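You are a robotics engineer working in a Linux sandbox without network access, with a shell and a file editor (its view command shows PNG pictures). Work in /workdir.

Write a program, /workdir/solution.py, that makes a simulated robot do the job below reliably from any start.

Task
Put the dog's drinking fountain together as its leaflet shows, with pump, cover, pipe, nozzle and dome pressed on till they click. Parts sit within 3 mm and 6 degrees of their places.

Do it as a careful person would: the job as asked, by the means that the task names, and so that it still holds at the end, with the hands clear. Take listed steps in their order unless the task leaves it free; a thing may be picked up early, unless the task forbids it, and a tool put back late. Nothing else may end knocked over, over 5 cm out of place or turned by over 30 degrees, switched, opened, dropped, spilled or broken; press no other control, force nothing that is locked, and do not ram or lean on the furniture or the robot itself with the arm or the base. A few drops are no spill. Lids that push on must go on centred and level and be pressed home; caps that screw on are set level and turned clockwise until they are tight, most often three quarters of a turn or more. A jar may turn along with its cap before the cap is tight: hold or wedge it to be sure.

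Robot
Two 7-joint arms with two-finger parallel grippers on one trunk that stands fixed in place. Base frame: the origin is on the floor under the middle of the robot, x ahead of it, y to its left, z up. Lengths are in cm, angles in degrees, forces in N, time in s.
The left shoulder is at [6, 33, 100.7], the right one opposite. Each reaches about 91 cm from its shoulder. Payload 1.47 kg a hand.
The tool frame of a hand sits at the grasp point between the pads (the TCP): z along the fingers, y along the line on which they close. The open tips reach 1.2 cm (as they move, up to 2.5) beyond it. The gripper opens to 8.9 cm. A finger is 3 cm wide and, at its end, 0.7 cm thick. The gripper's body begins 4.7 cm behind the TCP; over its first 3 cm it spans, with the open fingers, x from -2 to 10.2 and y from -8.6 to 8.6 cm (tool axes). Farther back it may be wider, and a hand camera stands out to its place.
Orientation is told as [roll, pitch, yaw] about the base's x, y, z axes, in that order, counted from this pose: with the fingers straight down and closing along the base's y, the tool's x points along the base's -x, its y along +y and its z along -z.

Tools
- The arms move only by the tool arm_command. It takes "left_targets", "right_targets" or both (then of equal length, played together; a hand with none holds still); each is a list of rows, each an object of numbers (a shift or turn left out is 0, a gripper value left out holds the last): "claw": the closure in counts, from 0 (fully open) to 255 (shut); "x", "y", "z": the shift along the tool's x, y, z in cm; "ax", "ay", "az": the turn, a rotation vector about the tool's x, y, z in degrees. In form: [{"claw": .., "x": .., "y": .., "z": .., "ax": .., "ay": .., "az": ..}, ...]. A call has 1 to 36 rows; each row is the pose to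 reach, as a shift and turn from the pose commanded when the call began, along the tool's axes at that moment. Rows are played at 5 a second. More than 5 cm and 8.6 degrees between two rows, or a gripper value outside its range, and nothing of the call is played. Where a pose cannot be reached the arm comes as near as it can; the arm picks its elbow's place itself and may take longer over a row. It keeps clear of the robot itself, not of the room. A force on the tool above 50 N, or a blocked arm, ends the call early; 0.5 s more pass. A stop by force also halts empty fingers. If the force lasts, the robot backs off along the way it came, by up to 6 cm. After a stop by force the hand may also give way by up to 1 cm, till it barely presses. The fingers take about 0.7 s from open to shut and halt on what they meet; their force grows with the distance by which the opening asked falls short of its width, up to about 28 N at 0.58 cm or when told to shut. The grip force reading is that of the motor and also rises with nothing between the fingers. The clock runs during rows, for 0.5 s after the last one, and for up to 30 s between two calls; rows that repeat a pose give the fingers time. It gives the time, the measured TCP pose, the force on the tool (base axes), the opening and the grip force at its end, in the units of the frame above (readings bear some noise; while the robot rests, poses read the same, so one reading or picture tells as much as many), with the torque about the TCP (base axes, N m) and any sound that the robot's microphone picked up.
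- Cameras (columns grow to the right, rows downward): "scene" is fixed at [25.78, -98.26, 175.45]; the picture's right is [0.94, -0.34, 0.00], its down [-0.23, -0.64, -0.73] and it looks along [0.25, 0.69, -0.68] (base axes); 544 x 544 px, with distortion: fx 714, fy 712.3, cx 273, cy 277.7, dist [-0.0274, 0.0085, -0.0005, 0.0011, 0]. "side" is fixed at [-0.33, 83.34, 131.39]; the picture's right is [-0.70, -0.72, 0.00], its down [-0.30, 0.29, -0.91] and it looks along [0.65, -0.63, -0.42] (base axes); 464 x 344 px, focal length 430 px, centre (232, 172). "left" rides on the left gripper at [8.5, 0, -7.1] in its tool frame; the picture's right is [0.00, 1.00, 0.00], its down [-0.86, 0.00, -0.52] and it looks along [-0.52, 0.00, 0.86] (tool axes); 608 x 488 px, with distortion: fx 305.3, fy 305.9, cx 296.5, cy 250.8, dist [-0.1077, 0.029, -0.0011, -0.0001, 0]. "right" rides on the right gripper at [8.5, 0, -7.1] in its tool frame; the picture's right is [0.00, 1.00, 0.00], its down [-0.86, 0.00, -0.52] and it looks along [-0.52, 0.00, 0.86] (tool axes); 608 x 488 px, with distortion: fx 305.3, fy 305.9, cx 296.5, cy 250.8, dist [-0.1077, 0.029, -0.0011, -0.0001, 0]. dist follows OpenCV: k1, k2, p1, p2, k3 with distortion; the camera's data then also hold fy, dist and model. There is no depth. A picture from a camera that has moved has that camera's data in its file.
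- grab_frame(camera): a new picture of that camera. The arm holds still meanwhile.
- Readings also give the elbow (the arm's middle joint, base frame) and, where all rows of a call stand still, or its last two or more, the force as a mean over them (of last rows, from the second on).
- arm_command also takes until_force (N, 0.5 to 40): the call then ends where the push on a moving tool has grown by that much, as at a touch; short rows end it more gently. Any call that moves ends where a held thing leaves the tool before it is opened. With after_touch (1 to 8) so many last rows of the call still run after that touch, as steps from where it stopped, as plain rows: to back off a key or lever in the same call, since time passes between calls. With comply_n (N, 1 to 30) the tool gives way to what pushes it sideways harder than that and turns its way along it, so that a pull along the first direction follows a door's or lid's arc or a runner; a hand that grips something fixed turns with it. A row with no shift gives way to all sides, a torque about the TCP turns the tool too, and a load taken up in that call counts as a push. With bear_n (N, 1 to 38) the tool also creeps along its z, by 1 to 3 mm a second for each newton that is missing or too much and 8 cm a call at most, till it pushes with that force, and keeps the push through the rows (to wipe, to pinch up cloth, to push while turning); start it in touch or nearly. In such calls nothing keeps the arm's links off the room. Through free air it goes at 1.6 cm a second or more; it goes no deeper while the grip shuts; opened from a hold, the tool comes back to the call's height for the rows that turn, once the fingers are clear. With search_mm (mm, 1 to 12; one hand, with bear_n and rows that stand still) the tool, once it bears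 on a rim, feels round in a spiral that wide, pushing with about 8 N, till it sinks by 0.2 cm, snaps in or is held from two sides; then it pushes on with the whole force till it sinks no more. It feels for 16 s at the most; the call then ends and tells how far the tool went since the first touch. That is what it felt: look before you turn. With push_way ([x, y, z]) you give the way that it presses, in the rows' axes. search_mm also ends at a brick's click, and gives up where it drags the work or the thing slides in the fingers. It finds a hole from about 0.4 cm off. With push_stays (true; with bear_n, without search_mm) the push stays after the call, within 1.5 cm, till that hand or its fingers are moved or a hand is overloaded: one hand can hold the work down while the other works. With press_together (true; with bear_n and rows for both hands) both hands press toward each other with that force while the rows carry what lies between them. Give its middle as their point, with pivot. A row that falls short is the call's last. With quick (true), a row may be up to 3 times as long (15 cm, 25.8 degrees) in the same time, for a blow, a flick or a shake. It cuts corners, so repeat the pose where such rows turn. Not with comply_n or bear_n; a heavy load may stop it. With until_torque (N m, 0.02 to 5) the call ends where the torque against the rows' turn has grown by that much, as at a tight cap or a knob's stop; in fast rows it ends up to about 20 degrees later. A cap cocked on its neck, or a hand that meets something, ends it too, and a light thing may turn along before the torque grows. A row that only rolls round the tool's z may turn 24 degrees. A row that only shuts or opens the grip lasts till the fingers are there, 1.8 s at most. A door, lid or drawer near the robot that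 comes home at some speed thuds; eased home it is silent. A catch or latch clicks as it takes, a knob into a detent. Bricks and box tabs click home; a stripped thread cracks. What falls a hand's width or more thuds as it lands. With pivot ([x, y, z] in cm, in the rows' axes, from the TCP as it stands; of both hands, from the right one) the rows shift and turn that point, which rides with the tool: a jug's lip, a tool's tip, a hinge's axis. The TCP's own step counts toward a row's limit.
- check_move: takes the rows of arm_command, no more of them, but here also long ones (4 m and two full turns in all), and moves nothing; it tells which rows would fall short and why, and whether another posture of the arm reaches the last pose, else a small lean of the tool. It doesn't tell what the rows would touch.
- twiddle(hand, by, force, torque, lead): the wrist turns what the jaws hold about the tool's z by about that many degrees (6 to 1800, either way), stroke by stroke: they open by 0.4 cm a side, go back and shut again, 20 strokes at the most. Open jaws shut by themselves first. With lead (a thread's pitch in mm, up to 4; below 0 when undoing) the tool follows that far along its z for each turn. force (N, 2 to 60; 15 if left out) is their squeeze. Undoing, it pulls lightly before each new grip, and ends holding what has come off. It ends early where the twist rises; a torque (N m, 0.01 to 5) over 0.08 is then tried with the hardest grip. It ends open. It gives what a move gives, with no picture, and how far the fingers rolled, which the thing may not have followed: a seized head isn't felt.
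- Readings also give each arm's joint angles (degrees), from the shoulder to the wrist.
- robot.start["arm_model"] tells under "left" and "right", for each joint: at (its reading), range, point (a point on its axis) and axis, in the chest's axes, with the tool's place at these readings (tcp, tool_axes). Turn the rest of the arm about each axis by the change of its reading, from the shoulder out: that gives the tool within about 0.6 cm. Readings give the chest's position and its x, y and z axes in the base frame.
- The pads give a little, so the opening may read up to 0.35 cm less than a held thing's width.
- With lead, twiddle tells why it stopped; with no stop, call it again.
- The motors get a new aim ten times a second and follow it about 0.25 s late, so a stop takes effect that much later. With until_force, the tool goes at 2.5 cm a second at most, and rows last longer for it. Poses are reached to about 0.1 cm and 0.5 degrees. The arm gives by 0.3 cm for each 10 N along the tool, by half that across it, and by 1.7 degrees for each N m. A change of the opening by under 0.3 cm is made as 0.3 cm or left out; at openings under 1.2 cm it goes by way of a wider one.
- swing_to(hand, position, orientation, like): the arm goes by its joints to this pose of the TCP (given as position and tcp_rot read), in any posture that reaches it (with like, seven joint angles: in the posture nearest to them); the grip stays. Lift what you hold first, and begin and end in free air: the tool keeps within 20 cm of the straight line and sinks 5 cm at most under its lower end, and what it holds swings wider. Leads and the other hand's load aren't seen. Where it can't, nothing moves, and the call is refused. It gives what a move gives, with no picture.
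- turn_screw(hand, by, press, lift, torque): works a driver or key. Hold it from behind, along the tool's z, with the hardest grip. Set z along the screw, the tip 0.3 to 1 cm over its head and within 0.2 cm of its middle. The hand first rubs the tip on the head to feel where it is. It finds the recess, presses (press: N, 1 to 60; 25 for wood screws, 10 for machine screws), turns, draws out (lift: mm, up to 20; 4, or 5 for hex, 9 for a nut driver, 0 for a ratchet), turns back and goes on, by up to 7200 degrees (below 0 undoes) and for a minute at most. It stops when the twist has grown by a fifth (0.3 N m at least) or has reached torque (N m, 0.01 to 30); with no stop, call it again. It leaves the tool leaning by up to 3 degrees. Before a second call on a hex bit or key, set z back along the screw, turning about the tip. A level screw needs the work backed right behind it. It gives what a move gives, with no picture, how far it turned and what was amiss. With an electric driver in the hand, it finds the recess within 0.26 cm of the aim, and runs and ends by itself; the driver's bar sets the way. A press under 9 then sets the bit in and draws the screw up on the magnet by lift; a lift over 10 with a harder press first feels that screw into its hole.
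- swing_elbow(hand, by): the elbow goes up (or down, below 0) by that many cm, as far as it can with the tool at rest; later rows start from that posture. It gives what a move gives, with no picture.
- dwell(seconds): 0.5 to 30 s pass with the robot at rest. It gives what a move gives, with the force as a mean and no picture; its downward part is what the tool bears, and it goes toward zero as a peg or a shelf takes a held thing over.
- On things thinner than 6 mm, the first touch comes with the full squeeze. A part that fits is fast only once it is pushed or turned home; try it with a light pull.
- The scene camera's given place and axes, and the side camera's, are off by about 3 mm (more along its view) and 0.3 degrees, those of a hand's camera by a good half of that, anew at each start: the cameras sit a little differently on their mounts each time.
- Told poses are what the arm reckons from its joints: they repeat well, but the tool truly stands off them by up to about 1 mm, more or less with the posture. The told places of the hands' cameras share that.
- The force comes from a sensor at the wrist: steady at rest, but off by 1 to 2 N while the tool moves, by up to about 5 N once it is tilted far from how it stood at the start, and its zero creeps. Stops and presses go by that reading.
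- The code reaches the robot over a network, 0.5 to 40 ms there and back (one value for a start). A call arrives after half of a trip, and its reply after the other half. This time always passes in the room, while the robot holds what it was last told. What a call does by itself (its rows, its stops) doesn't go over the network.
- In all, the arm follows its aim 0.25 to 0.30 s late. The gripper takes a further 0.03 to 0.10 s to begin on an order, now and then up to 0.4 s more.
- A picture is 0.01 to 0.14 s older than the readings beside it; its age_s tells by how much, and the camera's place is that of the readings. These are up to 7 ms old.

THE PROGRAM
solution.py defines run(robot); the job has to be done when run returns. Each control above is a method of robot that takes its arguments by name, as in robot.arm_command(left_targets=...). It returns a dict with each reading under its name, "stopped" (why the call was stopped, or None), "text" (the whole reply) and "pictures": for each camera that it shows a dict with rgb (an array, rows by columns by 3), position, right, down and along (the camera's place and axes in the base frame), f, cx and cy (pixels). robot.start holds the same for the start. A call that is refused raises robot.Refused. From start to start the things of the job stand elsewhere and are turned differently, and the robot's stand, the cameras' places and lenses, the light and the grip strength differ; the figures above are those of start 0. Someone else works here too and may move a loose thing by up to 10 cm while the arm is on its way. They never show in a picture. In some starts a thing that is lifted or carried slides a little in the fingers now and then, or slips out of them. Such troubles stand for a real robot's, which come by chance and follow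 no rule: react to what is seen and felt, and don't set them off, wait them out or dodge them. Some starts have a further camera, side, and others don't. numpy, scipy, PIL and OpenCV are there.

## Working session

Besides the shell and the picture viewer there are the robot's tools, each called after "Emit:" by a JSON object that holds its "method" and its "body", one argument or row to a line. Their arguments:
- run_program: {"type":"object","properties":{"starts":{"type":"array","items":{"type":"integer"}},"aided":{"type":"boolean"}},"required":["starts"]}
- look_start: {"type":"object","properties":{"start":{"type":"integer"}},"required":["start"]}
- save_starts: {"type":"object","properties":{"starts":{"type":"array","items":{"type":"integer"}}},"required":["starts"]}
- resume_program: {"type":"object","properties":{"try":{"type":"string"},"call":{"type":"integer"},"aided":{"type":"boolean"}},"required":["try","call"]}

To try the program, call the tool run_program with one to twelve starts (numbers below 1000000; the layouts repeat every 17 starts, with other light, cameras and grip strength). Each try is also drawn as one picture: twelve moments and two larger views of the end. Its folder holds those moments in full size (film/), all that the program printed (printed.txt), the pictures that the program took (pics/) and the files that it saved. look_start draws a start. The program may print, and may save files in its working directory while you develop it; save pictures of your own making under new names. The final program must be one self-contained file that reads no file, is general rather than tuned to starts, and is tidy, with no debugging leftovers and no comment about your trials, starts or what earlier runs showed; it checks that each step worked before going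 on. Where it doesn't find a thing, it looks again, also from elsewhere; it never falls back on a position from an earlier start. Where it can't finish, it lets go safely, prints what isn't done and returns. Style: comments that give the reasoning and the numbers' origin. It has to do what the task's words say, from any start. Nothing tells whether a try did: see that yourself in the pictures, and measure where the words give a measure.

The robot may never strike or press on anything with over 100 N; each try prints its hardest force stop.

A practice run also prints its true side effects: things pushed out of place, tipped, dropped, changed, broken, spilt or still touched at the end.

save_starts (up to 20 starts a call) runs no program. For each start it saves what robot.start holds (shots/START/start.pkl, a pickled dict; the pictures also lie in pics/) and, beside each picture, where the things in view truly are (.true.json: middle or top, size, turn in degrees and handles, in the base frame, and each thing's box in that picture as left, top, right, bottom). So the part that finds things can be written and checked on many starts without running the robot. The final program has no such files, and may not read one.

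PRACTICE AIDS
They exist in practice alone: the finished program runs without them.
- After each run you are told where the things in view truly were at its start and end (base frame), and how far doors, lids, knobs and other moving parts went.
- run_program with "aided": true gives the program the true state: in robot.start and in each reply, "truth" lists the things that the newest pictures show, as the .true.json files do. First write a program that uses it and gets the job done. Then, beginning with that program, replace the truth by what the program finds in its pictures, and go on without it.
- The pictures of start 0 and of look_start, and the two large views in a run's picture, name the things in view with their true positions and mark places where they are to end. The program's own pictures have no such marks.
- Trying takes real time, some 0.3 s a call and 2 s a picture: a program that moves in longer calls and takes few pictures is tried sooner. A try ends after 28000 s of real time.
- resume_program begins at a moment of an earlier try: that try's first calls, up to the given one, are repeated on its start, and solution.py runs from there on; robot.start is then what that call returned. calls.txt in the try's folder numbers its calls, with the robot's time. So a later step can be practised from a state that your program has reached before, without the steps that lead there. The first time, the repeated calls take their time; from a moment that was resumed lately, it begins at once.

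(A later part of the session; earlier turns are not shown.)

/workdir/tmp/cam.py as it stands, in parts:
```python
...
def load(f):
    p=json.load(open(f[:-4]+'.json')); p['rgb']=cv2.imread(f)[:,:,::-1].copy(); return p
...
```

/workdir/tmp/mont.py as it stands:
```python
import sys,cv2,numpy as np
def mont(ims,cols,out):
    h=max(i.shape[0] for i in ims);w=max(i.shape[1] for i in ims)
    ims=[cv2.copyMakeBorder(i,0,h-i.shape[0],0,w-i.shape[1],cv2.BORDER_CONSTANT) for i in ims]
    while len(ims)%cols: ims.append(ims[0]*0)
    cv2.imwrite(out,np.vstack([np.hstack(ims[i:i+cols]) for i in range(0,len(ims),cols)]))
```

Emit:
{"method": "run_program", "body": {
  "starts": [1,2,3,4,5,6,7,9,10,11,12,13],
  "aided": true
}}

```text
start 1: the program ran to its end; ended at 47 s after 26 calls; force stops 0; side effects: none; picture: runs/010_start1/film.png
truly, at the start (base frame, cm): fountain basin middle [70.6, 4.2, 77.1], turned -98.0 degrees; impeller middle [77.5, 25.2, 75.3], turned 27.0 degrees; foam sleeve middle [52.3, -35.1, 75.7], turned 165.0 degrees; slotted tower middle [53.8, 5.7, 78.0], turned 15.0 degrees; filter holder middle [67.0, 24.4, 75.5], turned 169.0 degrees; charcoal filter middle [57.1, -16.2, 74.9], turned -35.0 degrees; charcoal filter middle [72.9, -42.3, 74.9], turned -17.0 degrees; steel drinking plate middle [87.0, -23.3, 75.2], turned 127.0 degrees; pump middle [69.5, -32.6, 75.6], turned -136.0 degrees; pump cover middle [60.0, -29.9, 75.6], turned -50.0 degrees; riser pipe middle [53.7, 23.9, 79.1], turned -91.0 degrees; nozzle middle [62.4, 35.2, 75.3], turned 173.0 degrees; splash dome middle [81.4, 42.7, 75.0], turned 124.0 degrees; peg stand middle [53.7, 23.9, 75.9], turned -91.0 degrees
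truly, at the end (base frame, cm): fountain basin middle [70.6, 4.2, 77.1], turned -98.0 degrees; impeller middle [77.5, 25.2, 75.3], turned 27.0 degrees; foam sleeve middle [52.3, -35.1, 75.7], turned 165.0 degrees; slotted tower middle [53.8, 5.7, 78.0], turned 15.0 degrees; filter holder middle [67.0, 24.4, 75.5], turned 169.0 degrees; charcoal filter middle [57.1, -16.2, 74.9], turned -35.0 degrees; charcoal filter middle [72.9, -42.3, 74.9], turned -17.0 degrees; steel drinking plate middle [87.0, -23.3, 75.2], turned 127.0 degrees; pump middle [69.5, -32.6, 75.6], turned -136.0 degrees; pump cover middle [60.0, -29.9, 75.6], turned -50.0 degrees; riser pipe middle [53.7, 23.9, 79.1], turned -91.0 degrees; nozzle middle [62.4, 35.2, 75.3], turned 173.0 degrees; splash dome middle [81.4, 42.7, 75.0], turned 124.0 degrees; peg stand middle [53.7, 23.9, 75.9], turned -91.0 degrees

start 2: the program ran to its end; ended at 47 s after 26 calls; force stops 0; side effects: none; picture: runs/010_start2/film.png
truly, at the start (base frame, cm): fountain basin middle [70.6, 6.5, 77.1], turned -9.0 degrees; impeller middle [53.9, 6.0, 75.3], turned -154.0 degrees; foam sleeve middle [50.9, -21.3, 75.7], turned 32.0 degrees; slotted tower middle [84.2, 28.8, 78.0], turned -155.0 degrees; filter holder middle [68.1, 46.8, 75.5], turned 157.0 degrees; charcoal filter middle [61.4, -13.8, 74.9], turned 97.0 degrees; charcoal filter middle [59.2, -37.7, 74.9], turned -101.0 degrees; steel drinking plate middle [76.1, -14.5, 75.2], turned 74.0 degrees; pump middle [79.6, -30.1, 75.6], turned 47.0 degrees; pump cover middle [48.4, -4.4, 75.6], turned 135.0 degrees; riser pipe middle [49.4, 30.2, 79.1], turned -83.0 degrees; nozzle middle [62.2, 26.6, 75.3], turned 169.0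 degrees; splash dome middle [61.9, 34.5, 75.0], turned 161.0 degrees; peg stand middle [49.4, 30.2, 75.9], turned -83.0 degrees
truly, at the end (base frame, cm): fountain basin middle [70.6, 6.5, 77.1], turned -9.0 degrees; impeller middle [53.9, 6.0, 75.3], turned -154.0 degrees; foam sleeve middle [50.9, -21.3, 75.7], turned 32.0 degrees; slotted tower middle [84.2, 28.8, 78.0], turned -155.0 degrees; filter holder middle [68.1, 46.8, 75.5], turned 157.0 degrees; charcoal filter middle [61.4, -13.8, 74.9], turned 97.0 degrees; charcoal filter middle [59.2, -37.7, 74.9], turned -101.0 degrees; steel drinking plate middle [76.1, -14.5, 75.2], turned 74.0 degrees; pump middle [79.6, -30.1, 75.6], turned 47.0 degrees; pump cover middle [48.4, -4.4, 75.6], turned 135.0 degrees; riser pipe middle [49.4, 30.2, 79.1], turned -83.0 degrees; nozzle middle [62.2, 26.6, 75.3], turned 169.0 degrees; splash dome middle [61.9, 34.5, 75.0], turned 161.0 degrees; peg stand middle [49.4, 30.2, 75.9], turned -83.0 degrees

start 3: the program ran to its end; ended at 46 s after 26 calls; force stops 0; side effects: none; picture: runs/010_start3/film.png
truly, at the start (base frame, cm): fountain basin middle [66.1, 1.5, 77.1], turned -94.0 degrees; impeller middle [56.7, 38.1, 75.3], turned -91.0 degrees; foam sleeve middle [54.4, -37.3, 75.7], turned -69.0 degrees; slotted tower middle [62.8, 24.0, 78.0], turned 59.0 degrees; filter holder middle [84.1, 39.8, 75.5], turned 146.0 degrees; charcoal filter middle [60.0, -21.6, 74.9], turned -70.0 degrees; charcoal filter middle [64.4, -43.5, 74.9], turned 89.0 degrees; steel drinking plate middle [74.9, -25.3, 75.2], turned 169.0 degrees; pump middle [51.9, -14.4, 75.6], turned 4.0 degrees; pump cover middle [44.4, -0.7, 75.6], turned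 30.0 degrees; riser pipe middle [48.7, 20.0, 79.1], turned -93.0 degrees; nozzle middle [53.5, 44.4, 75.3], turned 18.0 degrees; splash dome middle [91.3, 21.1, 75.0], turned 153.0 degrees; peg stand middle [48.7, 20.0, 75.9], turned -93.0 degrees
truly, at the end (base frame, cm): fountain basin middle [66.1, 1.5, 77.1], turned -94.0 degrees; impeller middle [56.7, 38.1, 75.3], turned -91.0 degrees; foam sleeve middle [54.4, -37.3, 75.7], turned -69.0 degrees; slotted tower middle [62.8, 24.0, 78.0], turned 59.0 degrees; filter holder middle [84.1, 39.8, 75.5], turned 146.0 degrees; charcoal filter middle [60.0, -21.6, 74.9], turned -70.0 degrees; charcoal filter middle [64.4, -43.5, 74.9], turned 89.0 degrees; steel drinking plate middle [74.9, -25.3, 75.2], turned 169.0 degrees; pump middle [51.9, -14.4, 75.6], turned 4.0 degrees; pump cover middle [44.4, -0.7, 75.6], turned 30.0 degrees; riser pipe middle [48.7, 20.0, 79.1], turned -93.0 degrees; nozzle middle [53.5, 44.4, 75.3], turned 18.0 degrees; splash dome middle [91.3, 21.1, 75.0], turned 153.0 degrees; peg stand middle [48.7, 20.0, 75.9], turned -93.0 degrees

start 4: the program ran to its end; ended at 44 s after 26 calls; force stops 0; side effects: none; picture: runs/010_start4/film.png
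truly, at the start (base frame, cm): fountain basin middle [67.1, 6.7, 77.1], turned 90.0 degrees; impeller middle [58.4, 20.8, 75.3], turned 150.0 degrees; foam sleeve middle [64.1, -8.1, 75.7], turned -95.0 degrees; slotted tower middle [71.1, 25.2, 78.0], turned 97.0 degrees; filter holder middle [74.6, 45.0, 75.5], turned 57.0 degrees; charcoal filter middle [53.3, -23.7, 74.9], turned 16.0 degrees; charcoal filter middle [50.2, -34.6, 74.9], turned 3.0 degrees; steel drinking plate middle [77.3, -19.9, 75.2], turned 111.0 degrees; pump middle [48.9, -10.7, 75.6], turned 74.0 degrees; pump cover middle [49.5, 19.8, 75.6], turned 164.0 degrees; riser pipe middle [50.4, 33.5, 79.1], turned -82.0 degrees; nozzle middle [80.5, 32.5, 75.3], turned -83.0 degrees; splash dome middle [82.9, 24.2, 75.0], turned -67.0 degrees; peg stand middle [50.4, 33.5, 75.9], turned -82.0 degrees
truly, at the end (base frame, cm): fountain basin middle [67.1, 6.7, 77.1], turned 90.0 degrees; impeller middle [58.4, 20.8, 75.3], turned 150.0 degrees; foam sleeve middle [64.1, -8.1, 75.7], turned -95.0 degrees; slotted tower middle [62.3, 27.5, 78.0], turned 96.0 degrees; filter holder middle [74.6, 45.0, 75.5], turned 57.0 degrees; charcoal filter middle [53.3, -23.7, 74.9], turned 16.0 degrees; charcoal filter middle [50.2, -34.6, 74.9], turned 3.0 degrees; steel drinking plate middle [77.3, -19.9, 75.2], turned 111.0 degrees; pump middle [48.9, -10.7, 75.6], turned 74.0 degrees; pump cover middle [49.5, 19.8, 75.6], turned 164.0 degrees; riser pipe middle [50.4, 33.5, 79.1], turned -82.0 degrees; nozzle middle [80.5, 32.5, 75.3], turned -83.0 degrees; splash dome middle [82.9, 24.2, 75.0], turned -67.0 degrees; peg stand middle [50.4, 33.5, 75.9], turned -82.0 degrees

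start 5: the program ran to its end; ended at 35 s after 26 calls; force stops 0; side effects: none; picture: runs/010_start5/film.png
truly, at the start (base frame, cm): fountain basin middle [68.5, 9.2, 77.1], turned -5.0 degrees; impeller middle [53.2, 25.7, 76.1], turned -9.0 degrees; foam sleeve middle [51.8, -30.8, 75.7], turned 167.0 degrees; slotted tower middle [67.5, 26.7, 78.0], turned 171.0 degrees; filter holder middle [71.0, 42.3, 75.5], turned -166.0 degrees; charcoal filter middle [45.4, 10.1, 74.9], turned 60.0 degrees; charcoal filter middle [62.3, -23.0, 74.9], turned 52.0 degrees; steel drinking plate middle [80.7, -20.2, 75.2], turned 108.0 degrees; pump middle [72.3, -35.2, 75.6], turned -68.0 degrees; pump cover middle [57.5, -10.6, 75.6], turned -165.0 degrees; riser pipe middle [53.8, 32.1, 79.1], turned -75.0 degrees; nozzle middle [63.2, 28.4, 75.3], turned 89.0 degrees; splash dome middle [84.0, 31.5, 75.0], turned -93.0 degrees
truly, at the end (base frame, cm): fountain basin middle [68.5, 9.2, 77.1], turned -5.0 degrees; impeller middle [53.2, 25.7, 76.1], turned -9.0 degrees; foam sleeve middle [51.8, -30.8, 75.7], turned 167.0 degrees; slotted tower middle [67.5, 26.7, 78.0], turned 171.0 degrees; filter holder middle [71.0, 42.3, 75.5], turned -166.0 degrees; charcoal filter middle [45.4, 10.1, 74.9], turned 60.0 degrees; charcoal filter middle [62.3, -23.0, 74.9], turned 52.0 degrees; steel drinking plate middle [80.7, -20.2, 75.2], turned 108.0 degrees; pump middle [72.3, -35.2, 75.6], turned -68.0 degrees; pump cover middle [57.5, -10.6, 75.6], turned -165.0 degrees; riser pipe middle [53.8, 32.1, 79.1], turned -75.0 degrees; nozzle middle [63.2, 28.4, 75.3], turned 89.0 degrees; splash dome middle [84.0, 31.5, 75.0], turned -93.0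 degrees; peg stand middle [53.8, 32.1, 75.9], turned -75.0 degrees

start 6: the program ran to its end; ended at 47 s after 26 calls; force stops 0; side effects: none; picture: runs/010_start6/film.png
truly, at the start (base frame, cm): fountain basin middle [66.6, 0.9, 77.1], turned -170.0 degrees; impeller middle [55.8, 40.1, 75.3], turned -156.0 degrees; foam sleeve middle [61.4, -25.2, 75.7], turned 108.0 degrees; slotted tower middle [61.2, 25.0, 78.0], turned -171.0 degrees; filter holder middle [77.5, 40.0, 75.5], turned -116.0 degrees; charcoal filter middle [46.9, -4.4, 74.9], turned 135.0 degrees; charcoal filter middle [52.9, -37.5, 74.9], turned 7.0 degrees; steel drinking plate middle [75.7, -24.0, 75.2], turned 29.0 degrees; pump middle [52.4, -24.1, 75.6], turned -127.0 degrees; pump cover middle [63.6, -40.1, 75.6], turned -133.0 degrees; riser pipe middle [49.4, 24.8, 79.1], turned -89.0 degrees; nozzle middle [82.5, 13.5, 75.3], turned 33.0 degrees; splash dome middle [73.5, 26.6, 75.0], turned -80.0 degrees; peg stand middle [49.4, 24.8, 75.9], turned -89.0 degrees
truly, at the end (base frame, cm): fountain basin middle [66.6, 0.9, 77.1], turned -170.0 degrees; impeller middle [55.8, 40.1, 75.3], turned -156.0 degrees; foam sleeve middle [61.4, -25.2, 75.7], turned 108.0 degrees; slotted tower middle [61.2, 25.0, 78.0], turned -171.0 degrees; filter holder middle [77.5, 40.0, 75.5], turned -116.0 degrees; charcoal filter middle [46.9, -4.4, 74.9], turned 135.0 degrees; charcoal filter middle [52.9, -37.5, 74.9], turned 7.0 degrees; steel drinking plate middle [75.7, -24.0, 75.2], turned 29.0 degrees; pump middle [52.4, -24.1, 75.6], turned -127.0 degrees; pump cover middle [63.6, -40.1, 75.6], turned -133.0 degrees; riser pipe middle [49.4, 24.8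, 79.1], turned -89.0 degrees; nozzle middle [82.5, 13.5, 75.3], turned 33.0 degrees; splash dome middle [73.5, 26.6, 75.0], turned -80.0 degrees; peg stand middle [49.4, 24.8, 75.9], turned -89.0 degrees

start 7: the program ran to its end; ended at 45 s after 26 calls; force stops 0; side effects: none; picture: runs/010_start7/film.png
truly, at the start (base frame, cm): fountain basin middle [66.9, 9.6, 77.1], turned -84.0 degrees; impeller middle [47.4, 27.1, 75.3], turned -102.0 degrees; foam sleeve middle [44.7, -16.2, 75.7], turned 59.0 degrees; slotted tower middle [63.6, 27.7, 78.0], turned -55.0 degrees; filter holder middle [72.7, 49.3, 75.5], turned 65.0 degrees; charcoal filter middle [46.5, 0.9, 74.9], turned 127.0 degrees; charcoal filter middle [64.3, -37.4, 74.9], turned -60.0 degrees; steel drinking plate middle [65.7, -15.6, 75.2], turned -86.0 degrees; pump middle [48.3, 19.9, 75.6], turned -113.0 degrees; pump cover middle [51.6, -27.5, 75.6], turned -150.0 degrees; riser pipe middle [53.4, 34.7, 79.1], turned -87.0 degrees; nozzle middle [48.6, 42.3, 75.8], turned -177.0 degrees; splash dome middle [79.5, 28.8, 75.0], turned 127.0 degrees; peg stand middle [53.4, 34.7, 75.9], turned -87.0 degrees
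truly, at the end (base frame, cm): fountain basin middle [66.9, 9.6, 77.1], turned -84.0 degrees; impeller middle [47.4, 27.1, 75.3], turned -102.0 degrees; foam sleeve middle [44.7, -16.2, 75.7], turned 59.0 degrees; slotted tower middle [63.6, 27.7, 78.0], turned -55.0 degrees; filter holder middle [72.7, 49.3, 75.5], turned 65.0 degrees; charcoal filter middle [46.5, 0.9, 74.9], turned 127.0 degrees; charcoal filter middle [64.3, -37.4, 74.9], turned -60.0 degrees; steel drinking plate middle [65.7, -15.6, 75.2], turned -86.0 degrees; pump middle [48.3, 19.9, 75.6], turned -113.0 degrees; pump cover middle [51.6, -27.5, 75.6], turned -150.0 degrees; riser pipe middle [53.4, 34.7, 79.1], turned -87.0 degrees; nozzle middle [48.6, 42.3, 75.8], turned -177.0 degrees; splash dome middle [79.5, 28.8, 75.0], turned 127.0 degrees; peg stand middle [53.4, 34.7, 75.9], turned -87.0 degrees

start 9: the program ran to its end; ended at 47 s after 26 calls; force stops 0; side effects: none; picture: runs/010_start9/film.png
truly, at the start (base frame, cm): fountain basin middle [69.1, -2.2, 77.1], turned -88.0 degrees; impeller middle [56.1, 42.0, 75.3], turned -116.0 degrees; foam sleeve middle [54.1, -35.9, 75.7], turned -49.0 degrees; slotted tower middle [67.3, 36.5, 78.0], turned -15.0 degrees; filter holder middle [76.1, 18.1, 75.5], turned -63.0 degrees; charcoal filter middle [70.5, -24.8, 74.9], turned -81.0 degrees; charcoal filter middle [69.0, -48.5, 74.9], turned 21.0 degrees; steel drinking plate middle [86.6, -37.8, 75.2], turned 139.0 degrees; pump middle [55.1, -20.6, 75.6], turned -9.0 degrees; pump cover middle [57.9, -27.0, 75.6], turned -163.0 degrees; riser pipe middle [54.7, 24.9, 79.1], turned -90.0 degrees; nozzle middle [74.6, 34.2, 75.3], turned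 154.0 degrees; splash dome middle [49.9, 7.5, 75.0], turned -158.0 degrees; peg stand middle [54.7, 24.9, 75.9], turned -90.0 degrees
truly, at the end (base frame, cm): fountain basin middle [69.1, -2.2, 77.1], turned -88.0 degrees; impeller middle [56.1, 42.0, 75.3], turned -116.0 degrees; foam sleeve middle [54.1, -35.9, 75.7], turned -49.0 degrees; slotted tower middle [67.3, 36.5, 78.0], turned -15.0 degrees; filter holder middle [76.1, 18.1, 75.5], turned -63.0 degrees; charcoal filter middle [70.5, -24.8, 74.9], turned -81.0 degrees; charcoal filter middle [69.0, -48.5, 74.9], turned 21.0 degrees; steel drinking plate middle [86.6, -37.8, 75.2], turned 139.0 degrees; pump middle [55.1, -20.6, 75.6], turned -9.0 degrees; pump cover middle [57.9, -27.0, 75.6], turned -163.0 degrees; riser pipe middle [54.7, 24.9, 79.1], turned -90.0 degrees; nozzle middle [74.6, 34.2, 75.3], turned 154.0 degrees; splash dome middle [49.9, 7.5, 75.0], turned -158.0 degrees; peg stand middle [54.7, 24.9, 75.9], turned -90.0 degrees

start 10: the program ran to its end; ended at 42 s after 26 calls; force stops 0; side effects: none; picture: runs/010_start10/film.png
truly, at the start (base frame, cm): fountain basin middle [65.0, 2.0, 77.1], turned -90.0 degrees; impeller middle [49.2, 43.5, 75.3], turned 173.0 degrees; foam sleeve middle [64.9, -28.9, 75.7], turned 20.0 degrees; slotted tower middle [70.4, 17.6, 78.0], turned 89.0 degrees; filter holder middle [75.7, 31.5, 75.5], turned 89.0 degrees; charcoal filter middle [47.7, -24.3, 74.9], turned 63.0 degrees; charcoal filter middle [59.4, -41.9, 74.9], turned -155.0 degrees; steel drinking plate middle [79.3, -17.8, 75.2], turned -98.0 degrees; pump middle [58.6, -17.1, 75.6], turned 109.0 degrees; pump cover middle [49.8,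 -38.7, 75.6], turned 73.0 degrees; riser pipe middle [53.1, 28.9, 79.1], turned -88.0 degrees; nozzle middle [52.5, 35.9, 76.1], turned -98.0 degrees; splash dome middle [83.3, 14.2, 75.0], turned 29.0 degrees; peg stand middle [53.1, 28.9, 75.9], turned -88.0 degrees
truly, at the end (base frame, cm): fountain basin middle [65.0, 2.0, 77.1], turned -90.0 degrees; impeller middle [49.2, 43.5, 75.3], turned 173.0 degrees; foam sleeve middle [64.9, -28.9, 75.7], turned 20.0 degrees; slotted tower middle [70.4, 17.6, 78.0], turned 89.0 degrees; filter holder middle [75.7, 31.5, 75.5], turned 89.0 degrees; charcoal filter middle [47.7, -24.3, 74.9], turned 63.0 degrees; charcoal filter middle [59.4, -41.9, 74.9], turned -155.0 degrees; steel drinking plate middle [79.3, -17.8, 75.2], turned -98.0 degrees; pump middle [58.6, -17.1, 75.6], turned 109.0 degrees; pump cover middle [49.8, -38.7, 75.6], turned 73.0 degrees; riser pipe middle [53.1, 28.9, 79.1], turned -88.0 degrees; nozzle middle [52.5, 35.9, 76.1], turned -98.0 degrees; splash dome middle [83.3, 14.2, 75.0], turned 29.0 degrees; peg stand middle [53.1, 28.9, 75.9], turned -88.0 degrees

start 11: the program ran to its end; ended at 47 s after 26 calls; force stops 0; side effects: none; picture: runs/010_start11/film.png
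truly, at the start (base frame, cm): fountain basin middle [75.8, 13.2, 77.1], turned 7.0 degrees; impeller middle [55.4, 48.9, 75.3], turned 66.0 degrees; foam sleeve middle [61.5, -26.1, 75.7], turned -90.0 degrees; slotted tower middle [76.0, 31.8, 78.0], turned -81.0 degrees; filter holder middle [70.6, 52.0, 75.5], turned -57.0 degrees; charcoal filter middle [64.2, -9.1, 74.9], turned 88.0 degrees; charcoal filter middle [73.9, -32.9, 74.9], turned -32.0 degrees; steel drinking plate middle [77.9, -7.9, 75.2], turned -93.0 degrees; pump middle [66.1, -18.5, 75.6], turned -74.0 degrees; pump cover middle [57.1, -15.2, 75.6], turned 166.0 degrees; riser pipe middle [55.4, 35.5, 79.1], turned -102.0 degrees; nozzle middle [51.0, 21.2, 75.3], turned -95.0 degrees; splash dome middle [49.1, 8.8, 75.0], turned 98.0 degrees; peg stand middle [55.4, 35.5, 75.9], turned -102.0 degrees
truly, at the end (base frame, cm): fountain basin middle [75.8, 13.2, 77.1], turned 7.0 degrees; impeller middle [55.4, 48.9, 75.3], turned 66.0 degrees; foam sleeve middle [61.5, -26.1, 75.7], turned -90.0 degrees; slotted tower middle [76.0, 31.8, 78.0], turned -81.0 degrees; filter holder middle [70.6, 52.0, 75.5], turned -57.0 degrees; charcoal filter middle [64.2, -9.1, 74.9], turned 88.0 degrees; charcoal filter middle [73.9, -32.9, 74.9], turned -32.0 degrees; steel drinking plate middle [77.9, -7.9, 75.2], turned -93.0 degrees; pump middle [66.1, -18.5, 75.6], turned -74.0 degrees; pump cover middle [57.1, -15.2, 75.6], turned 166.0 degrees; riser pipe middle [55.4, 35.5, 79.1], turned -102.0 degrees; nozzle middle [51.0, 21.2, 75.3], turned -95.0 degrees; splash dome middle [49.1, 8.8, 75.0], turned 98.0 degrees; peg stand middle [55.4, 35.5, 75.9], turned -102.0 degrees

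start 12: the program ran to its end; ended at 36 s after 26 calls; force stops 0; side effects: none; picture: runs/010_start12/film.png
truly, at the start (base frame, cm): fountain basin middle [70.9, -4.5, 77.1], turned -91.0 degrees; impeller middle [50.2, 29.8, 75.3], turned 63.0 degrees; foam sleeve middle [59.1, -32.2, 75.7], turned -125.0 degrees; slotted tower middle [73.3, 35.7, 78.0], turned -21.0 degrees; filter holder middle [74.0, 19.2, 75.5], turned -30.0 degrees; charcoal filter middle [50.7, -21.5, 74.9], turned 149.0 degrees; charcoal filter middle [77.8, -46.9, 74.9], turned 160.0 degrees; steel drinking plate middle [85.4, -34.3, 75.2], turned 0.0 degrees; pump middle [50.8, 12.9, 75.6], turned -100.0 degrees; pump cover middle [65.6, -19.7, 75.6], turned -168.0 degrees; riser pipe middle [59.9, 20.5, 79.1], turned -85.0 degrees; nozzle middle [65.8, 40.5, 75.3], turned -91.0 degrees; splash dome middle [52.3, 39.6, 75.0], turned 70.0 degrees
truly, at the end (base frame, cm): fountain basin middle [70.9, -4.5, 77.1], turned -91.0 degrees; impeller middle [50.2, 29.8, 75.3], turned 63.0 degrees; foam sleeve middle [59.1, -32.2, 75.7], turned -125.0 degrees; slotted tower middle [73.3, 35.7, 78.0], turned -21.0 degrees; filter holder middle [74.0, 19.2, 75.5], turned -30.0 degrees; charcoal filter middle [50.7, -21.5, 74.9], turned 149.0 degrees; charcoal filter middle [77.8, -46.9, 74.9], turned 160.0 degrees; steel drinking plate middle [85.4, -34.3, 75.2], turned 0.0 degrees; pump middle [50.8, 12.9, 75.6], turned -100.0 degrees; pump cover middle [65.6, -19.7, 75.6], turned -168.0 degrees; riser pipe middle [59.9, 20.5, 79.1], turned -85.0 degrees; nozzle middle [65.8, 40.5, 75.3], turned -91.0 degrees; splash dome middle [52.3, 39.6, 75.0], turned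 70.0 degrees; peg stand middle [59.9, 20.5, 75.9], turned -85.0 degrees

start 13: the program ran to its end; ended at 47 s after 26 calls; force stops 0; side effects: none; picture: runs/010_start13/film.png
truly, at the start (base frame, cm): fountain basin middle [68.5, -1.3, 77.1], turned -81.0 degrees; impeller middle [47.3, 16.3, 76.1], turned 27.0 degrees; foam sleeve middle [61.8, -31.6, 75.7], turned -166.0 degrees; slotted tower middle [50.7, 2.9, 78.0], turned 27.0 degrees; filter holder middle [66.4, 36.3, 75.5], turned 45.0 degrees; charcoal filter middle [59.4, -19.6, 74.9], turned 174.0 degrees; charcoal filter middle [56.9, -47.0, 74.9], turned -164.0 degrees; steel drinking plate middle [79.3, -33.2, 75.2], turned 11.0 degrees; pump middle [52.2, -6.1, 75.6], turned -50.0 degrees; pump cover middle [46.9, -30.7, 75.6], turned -172.0 degrees; riser pipe middle [50.0, 24.6, 79.1], turned -87.0 degrees; nozzle middle [47.6, -13.0, 75.3], turned 95.0 degrees; splash dome middle [85.7, -5.8, 75.0], turned -33.0 degrees; peg stand middle [50.0, 24.6, 75.9], turned -87.0 degrees
truly, at the end (base frame, cm): fountain basin middle [68.5, -1.3, 77.1], turned -81.0 degrees; impeller middle [47.3, 16.3, 76.1], turned 27.0 degrees; foam sleeve middle [61.8, -31.6, 75.7], turned -166.0 degrees; slotted tower middle [50.7, 2.9, 78.0], turned 27.0 degrees; filter holder middle [66.4, 36.3, 75.5], turned 45.0 degrees; charcoal filter middle [59.4, -19.6, 74.9], turned 174.0 degrees; charcoal filter middle [56.9, -47.0, 74.9], turned -164.0 degrees; steel drinking plate middle [79.3, -33.2, 75.2], turned 11.0 degrees; pump middle [52.2, -6.1, 75.6], turned -50.0 degrees; pump cover middle [46.9, -30.7, 75.6], turned -172.0 degrees; riser pipe middle [50.0, 24.6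, 79.1], turned -87.0 degrees; nozzle middle [47.6, -13.0, 75.3], turned 95.0 degrees; splash dome middle [85.7, -5.8, 75.0], turned -33.0 degrees; peg stand middle [50.0, 24.6, 75.9], turned -87.0 degrees
```

```bash
cd /workdir
python3 -c "
import sys,glob,cv2,pickle; sys.path.insert(0,'tmp')
from mont import mont
ims=[]
for s in (3,5,7,13):
    d=pickle.load(open(f'runs/010_start{s}/shots.pkl','rb'))
    ims+=[cv2.resize(x['pic']['rgb'][:,:,::-1],None,fx=.8,fy=.8,interpolation=cv2.INTER_AREA) for x in d if x['tag']=='survey'][:3]
mont(ims,3,'tmp/a.png')
"
```

```text
(no output)
```

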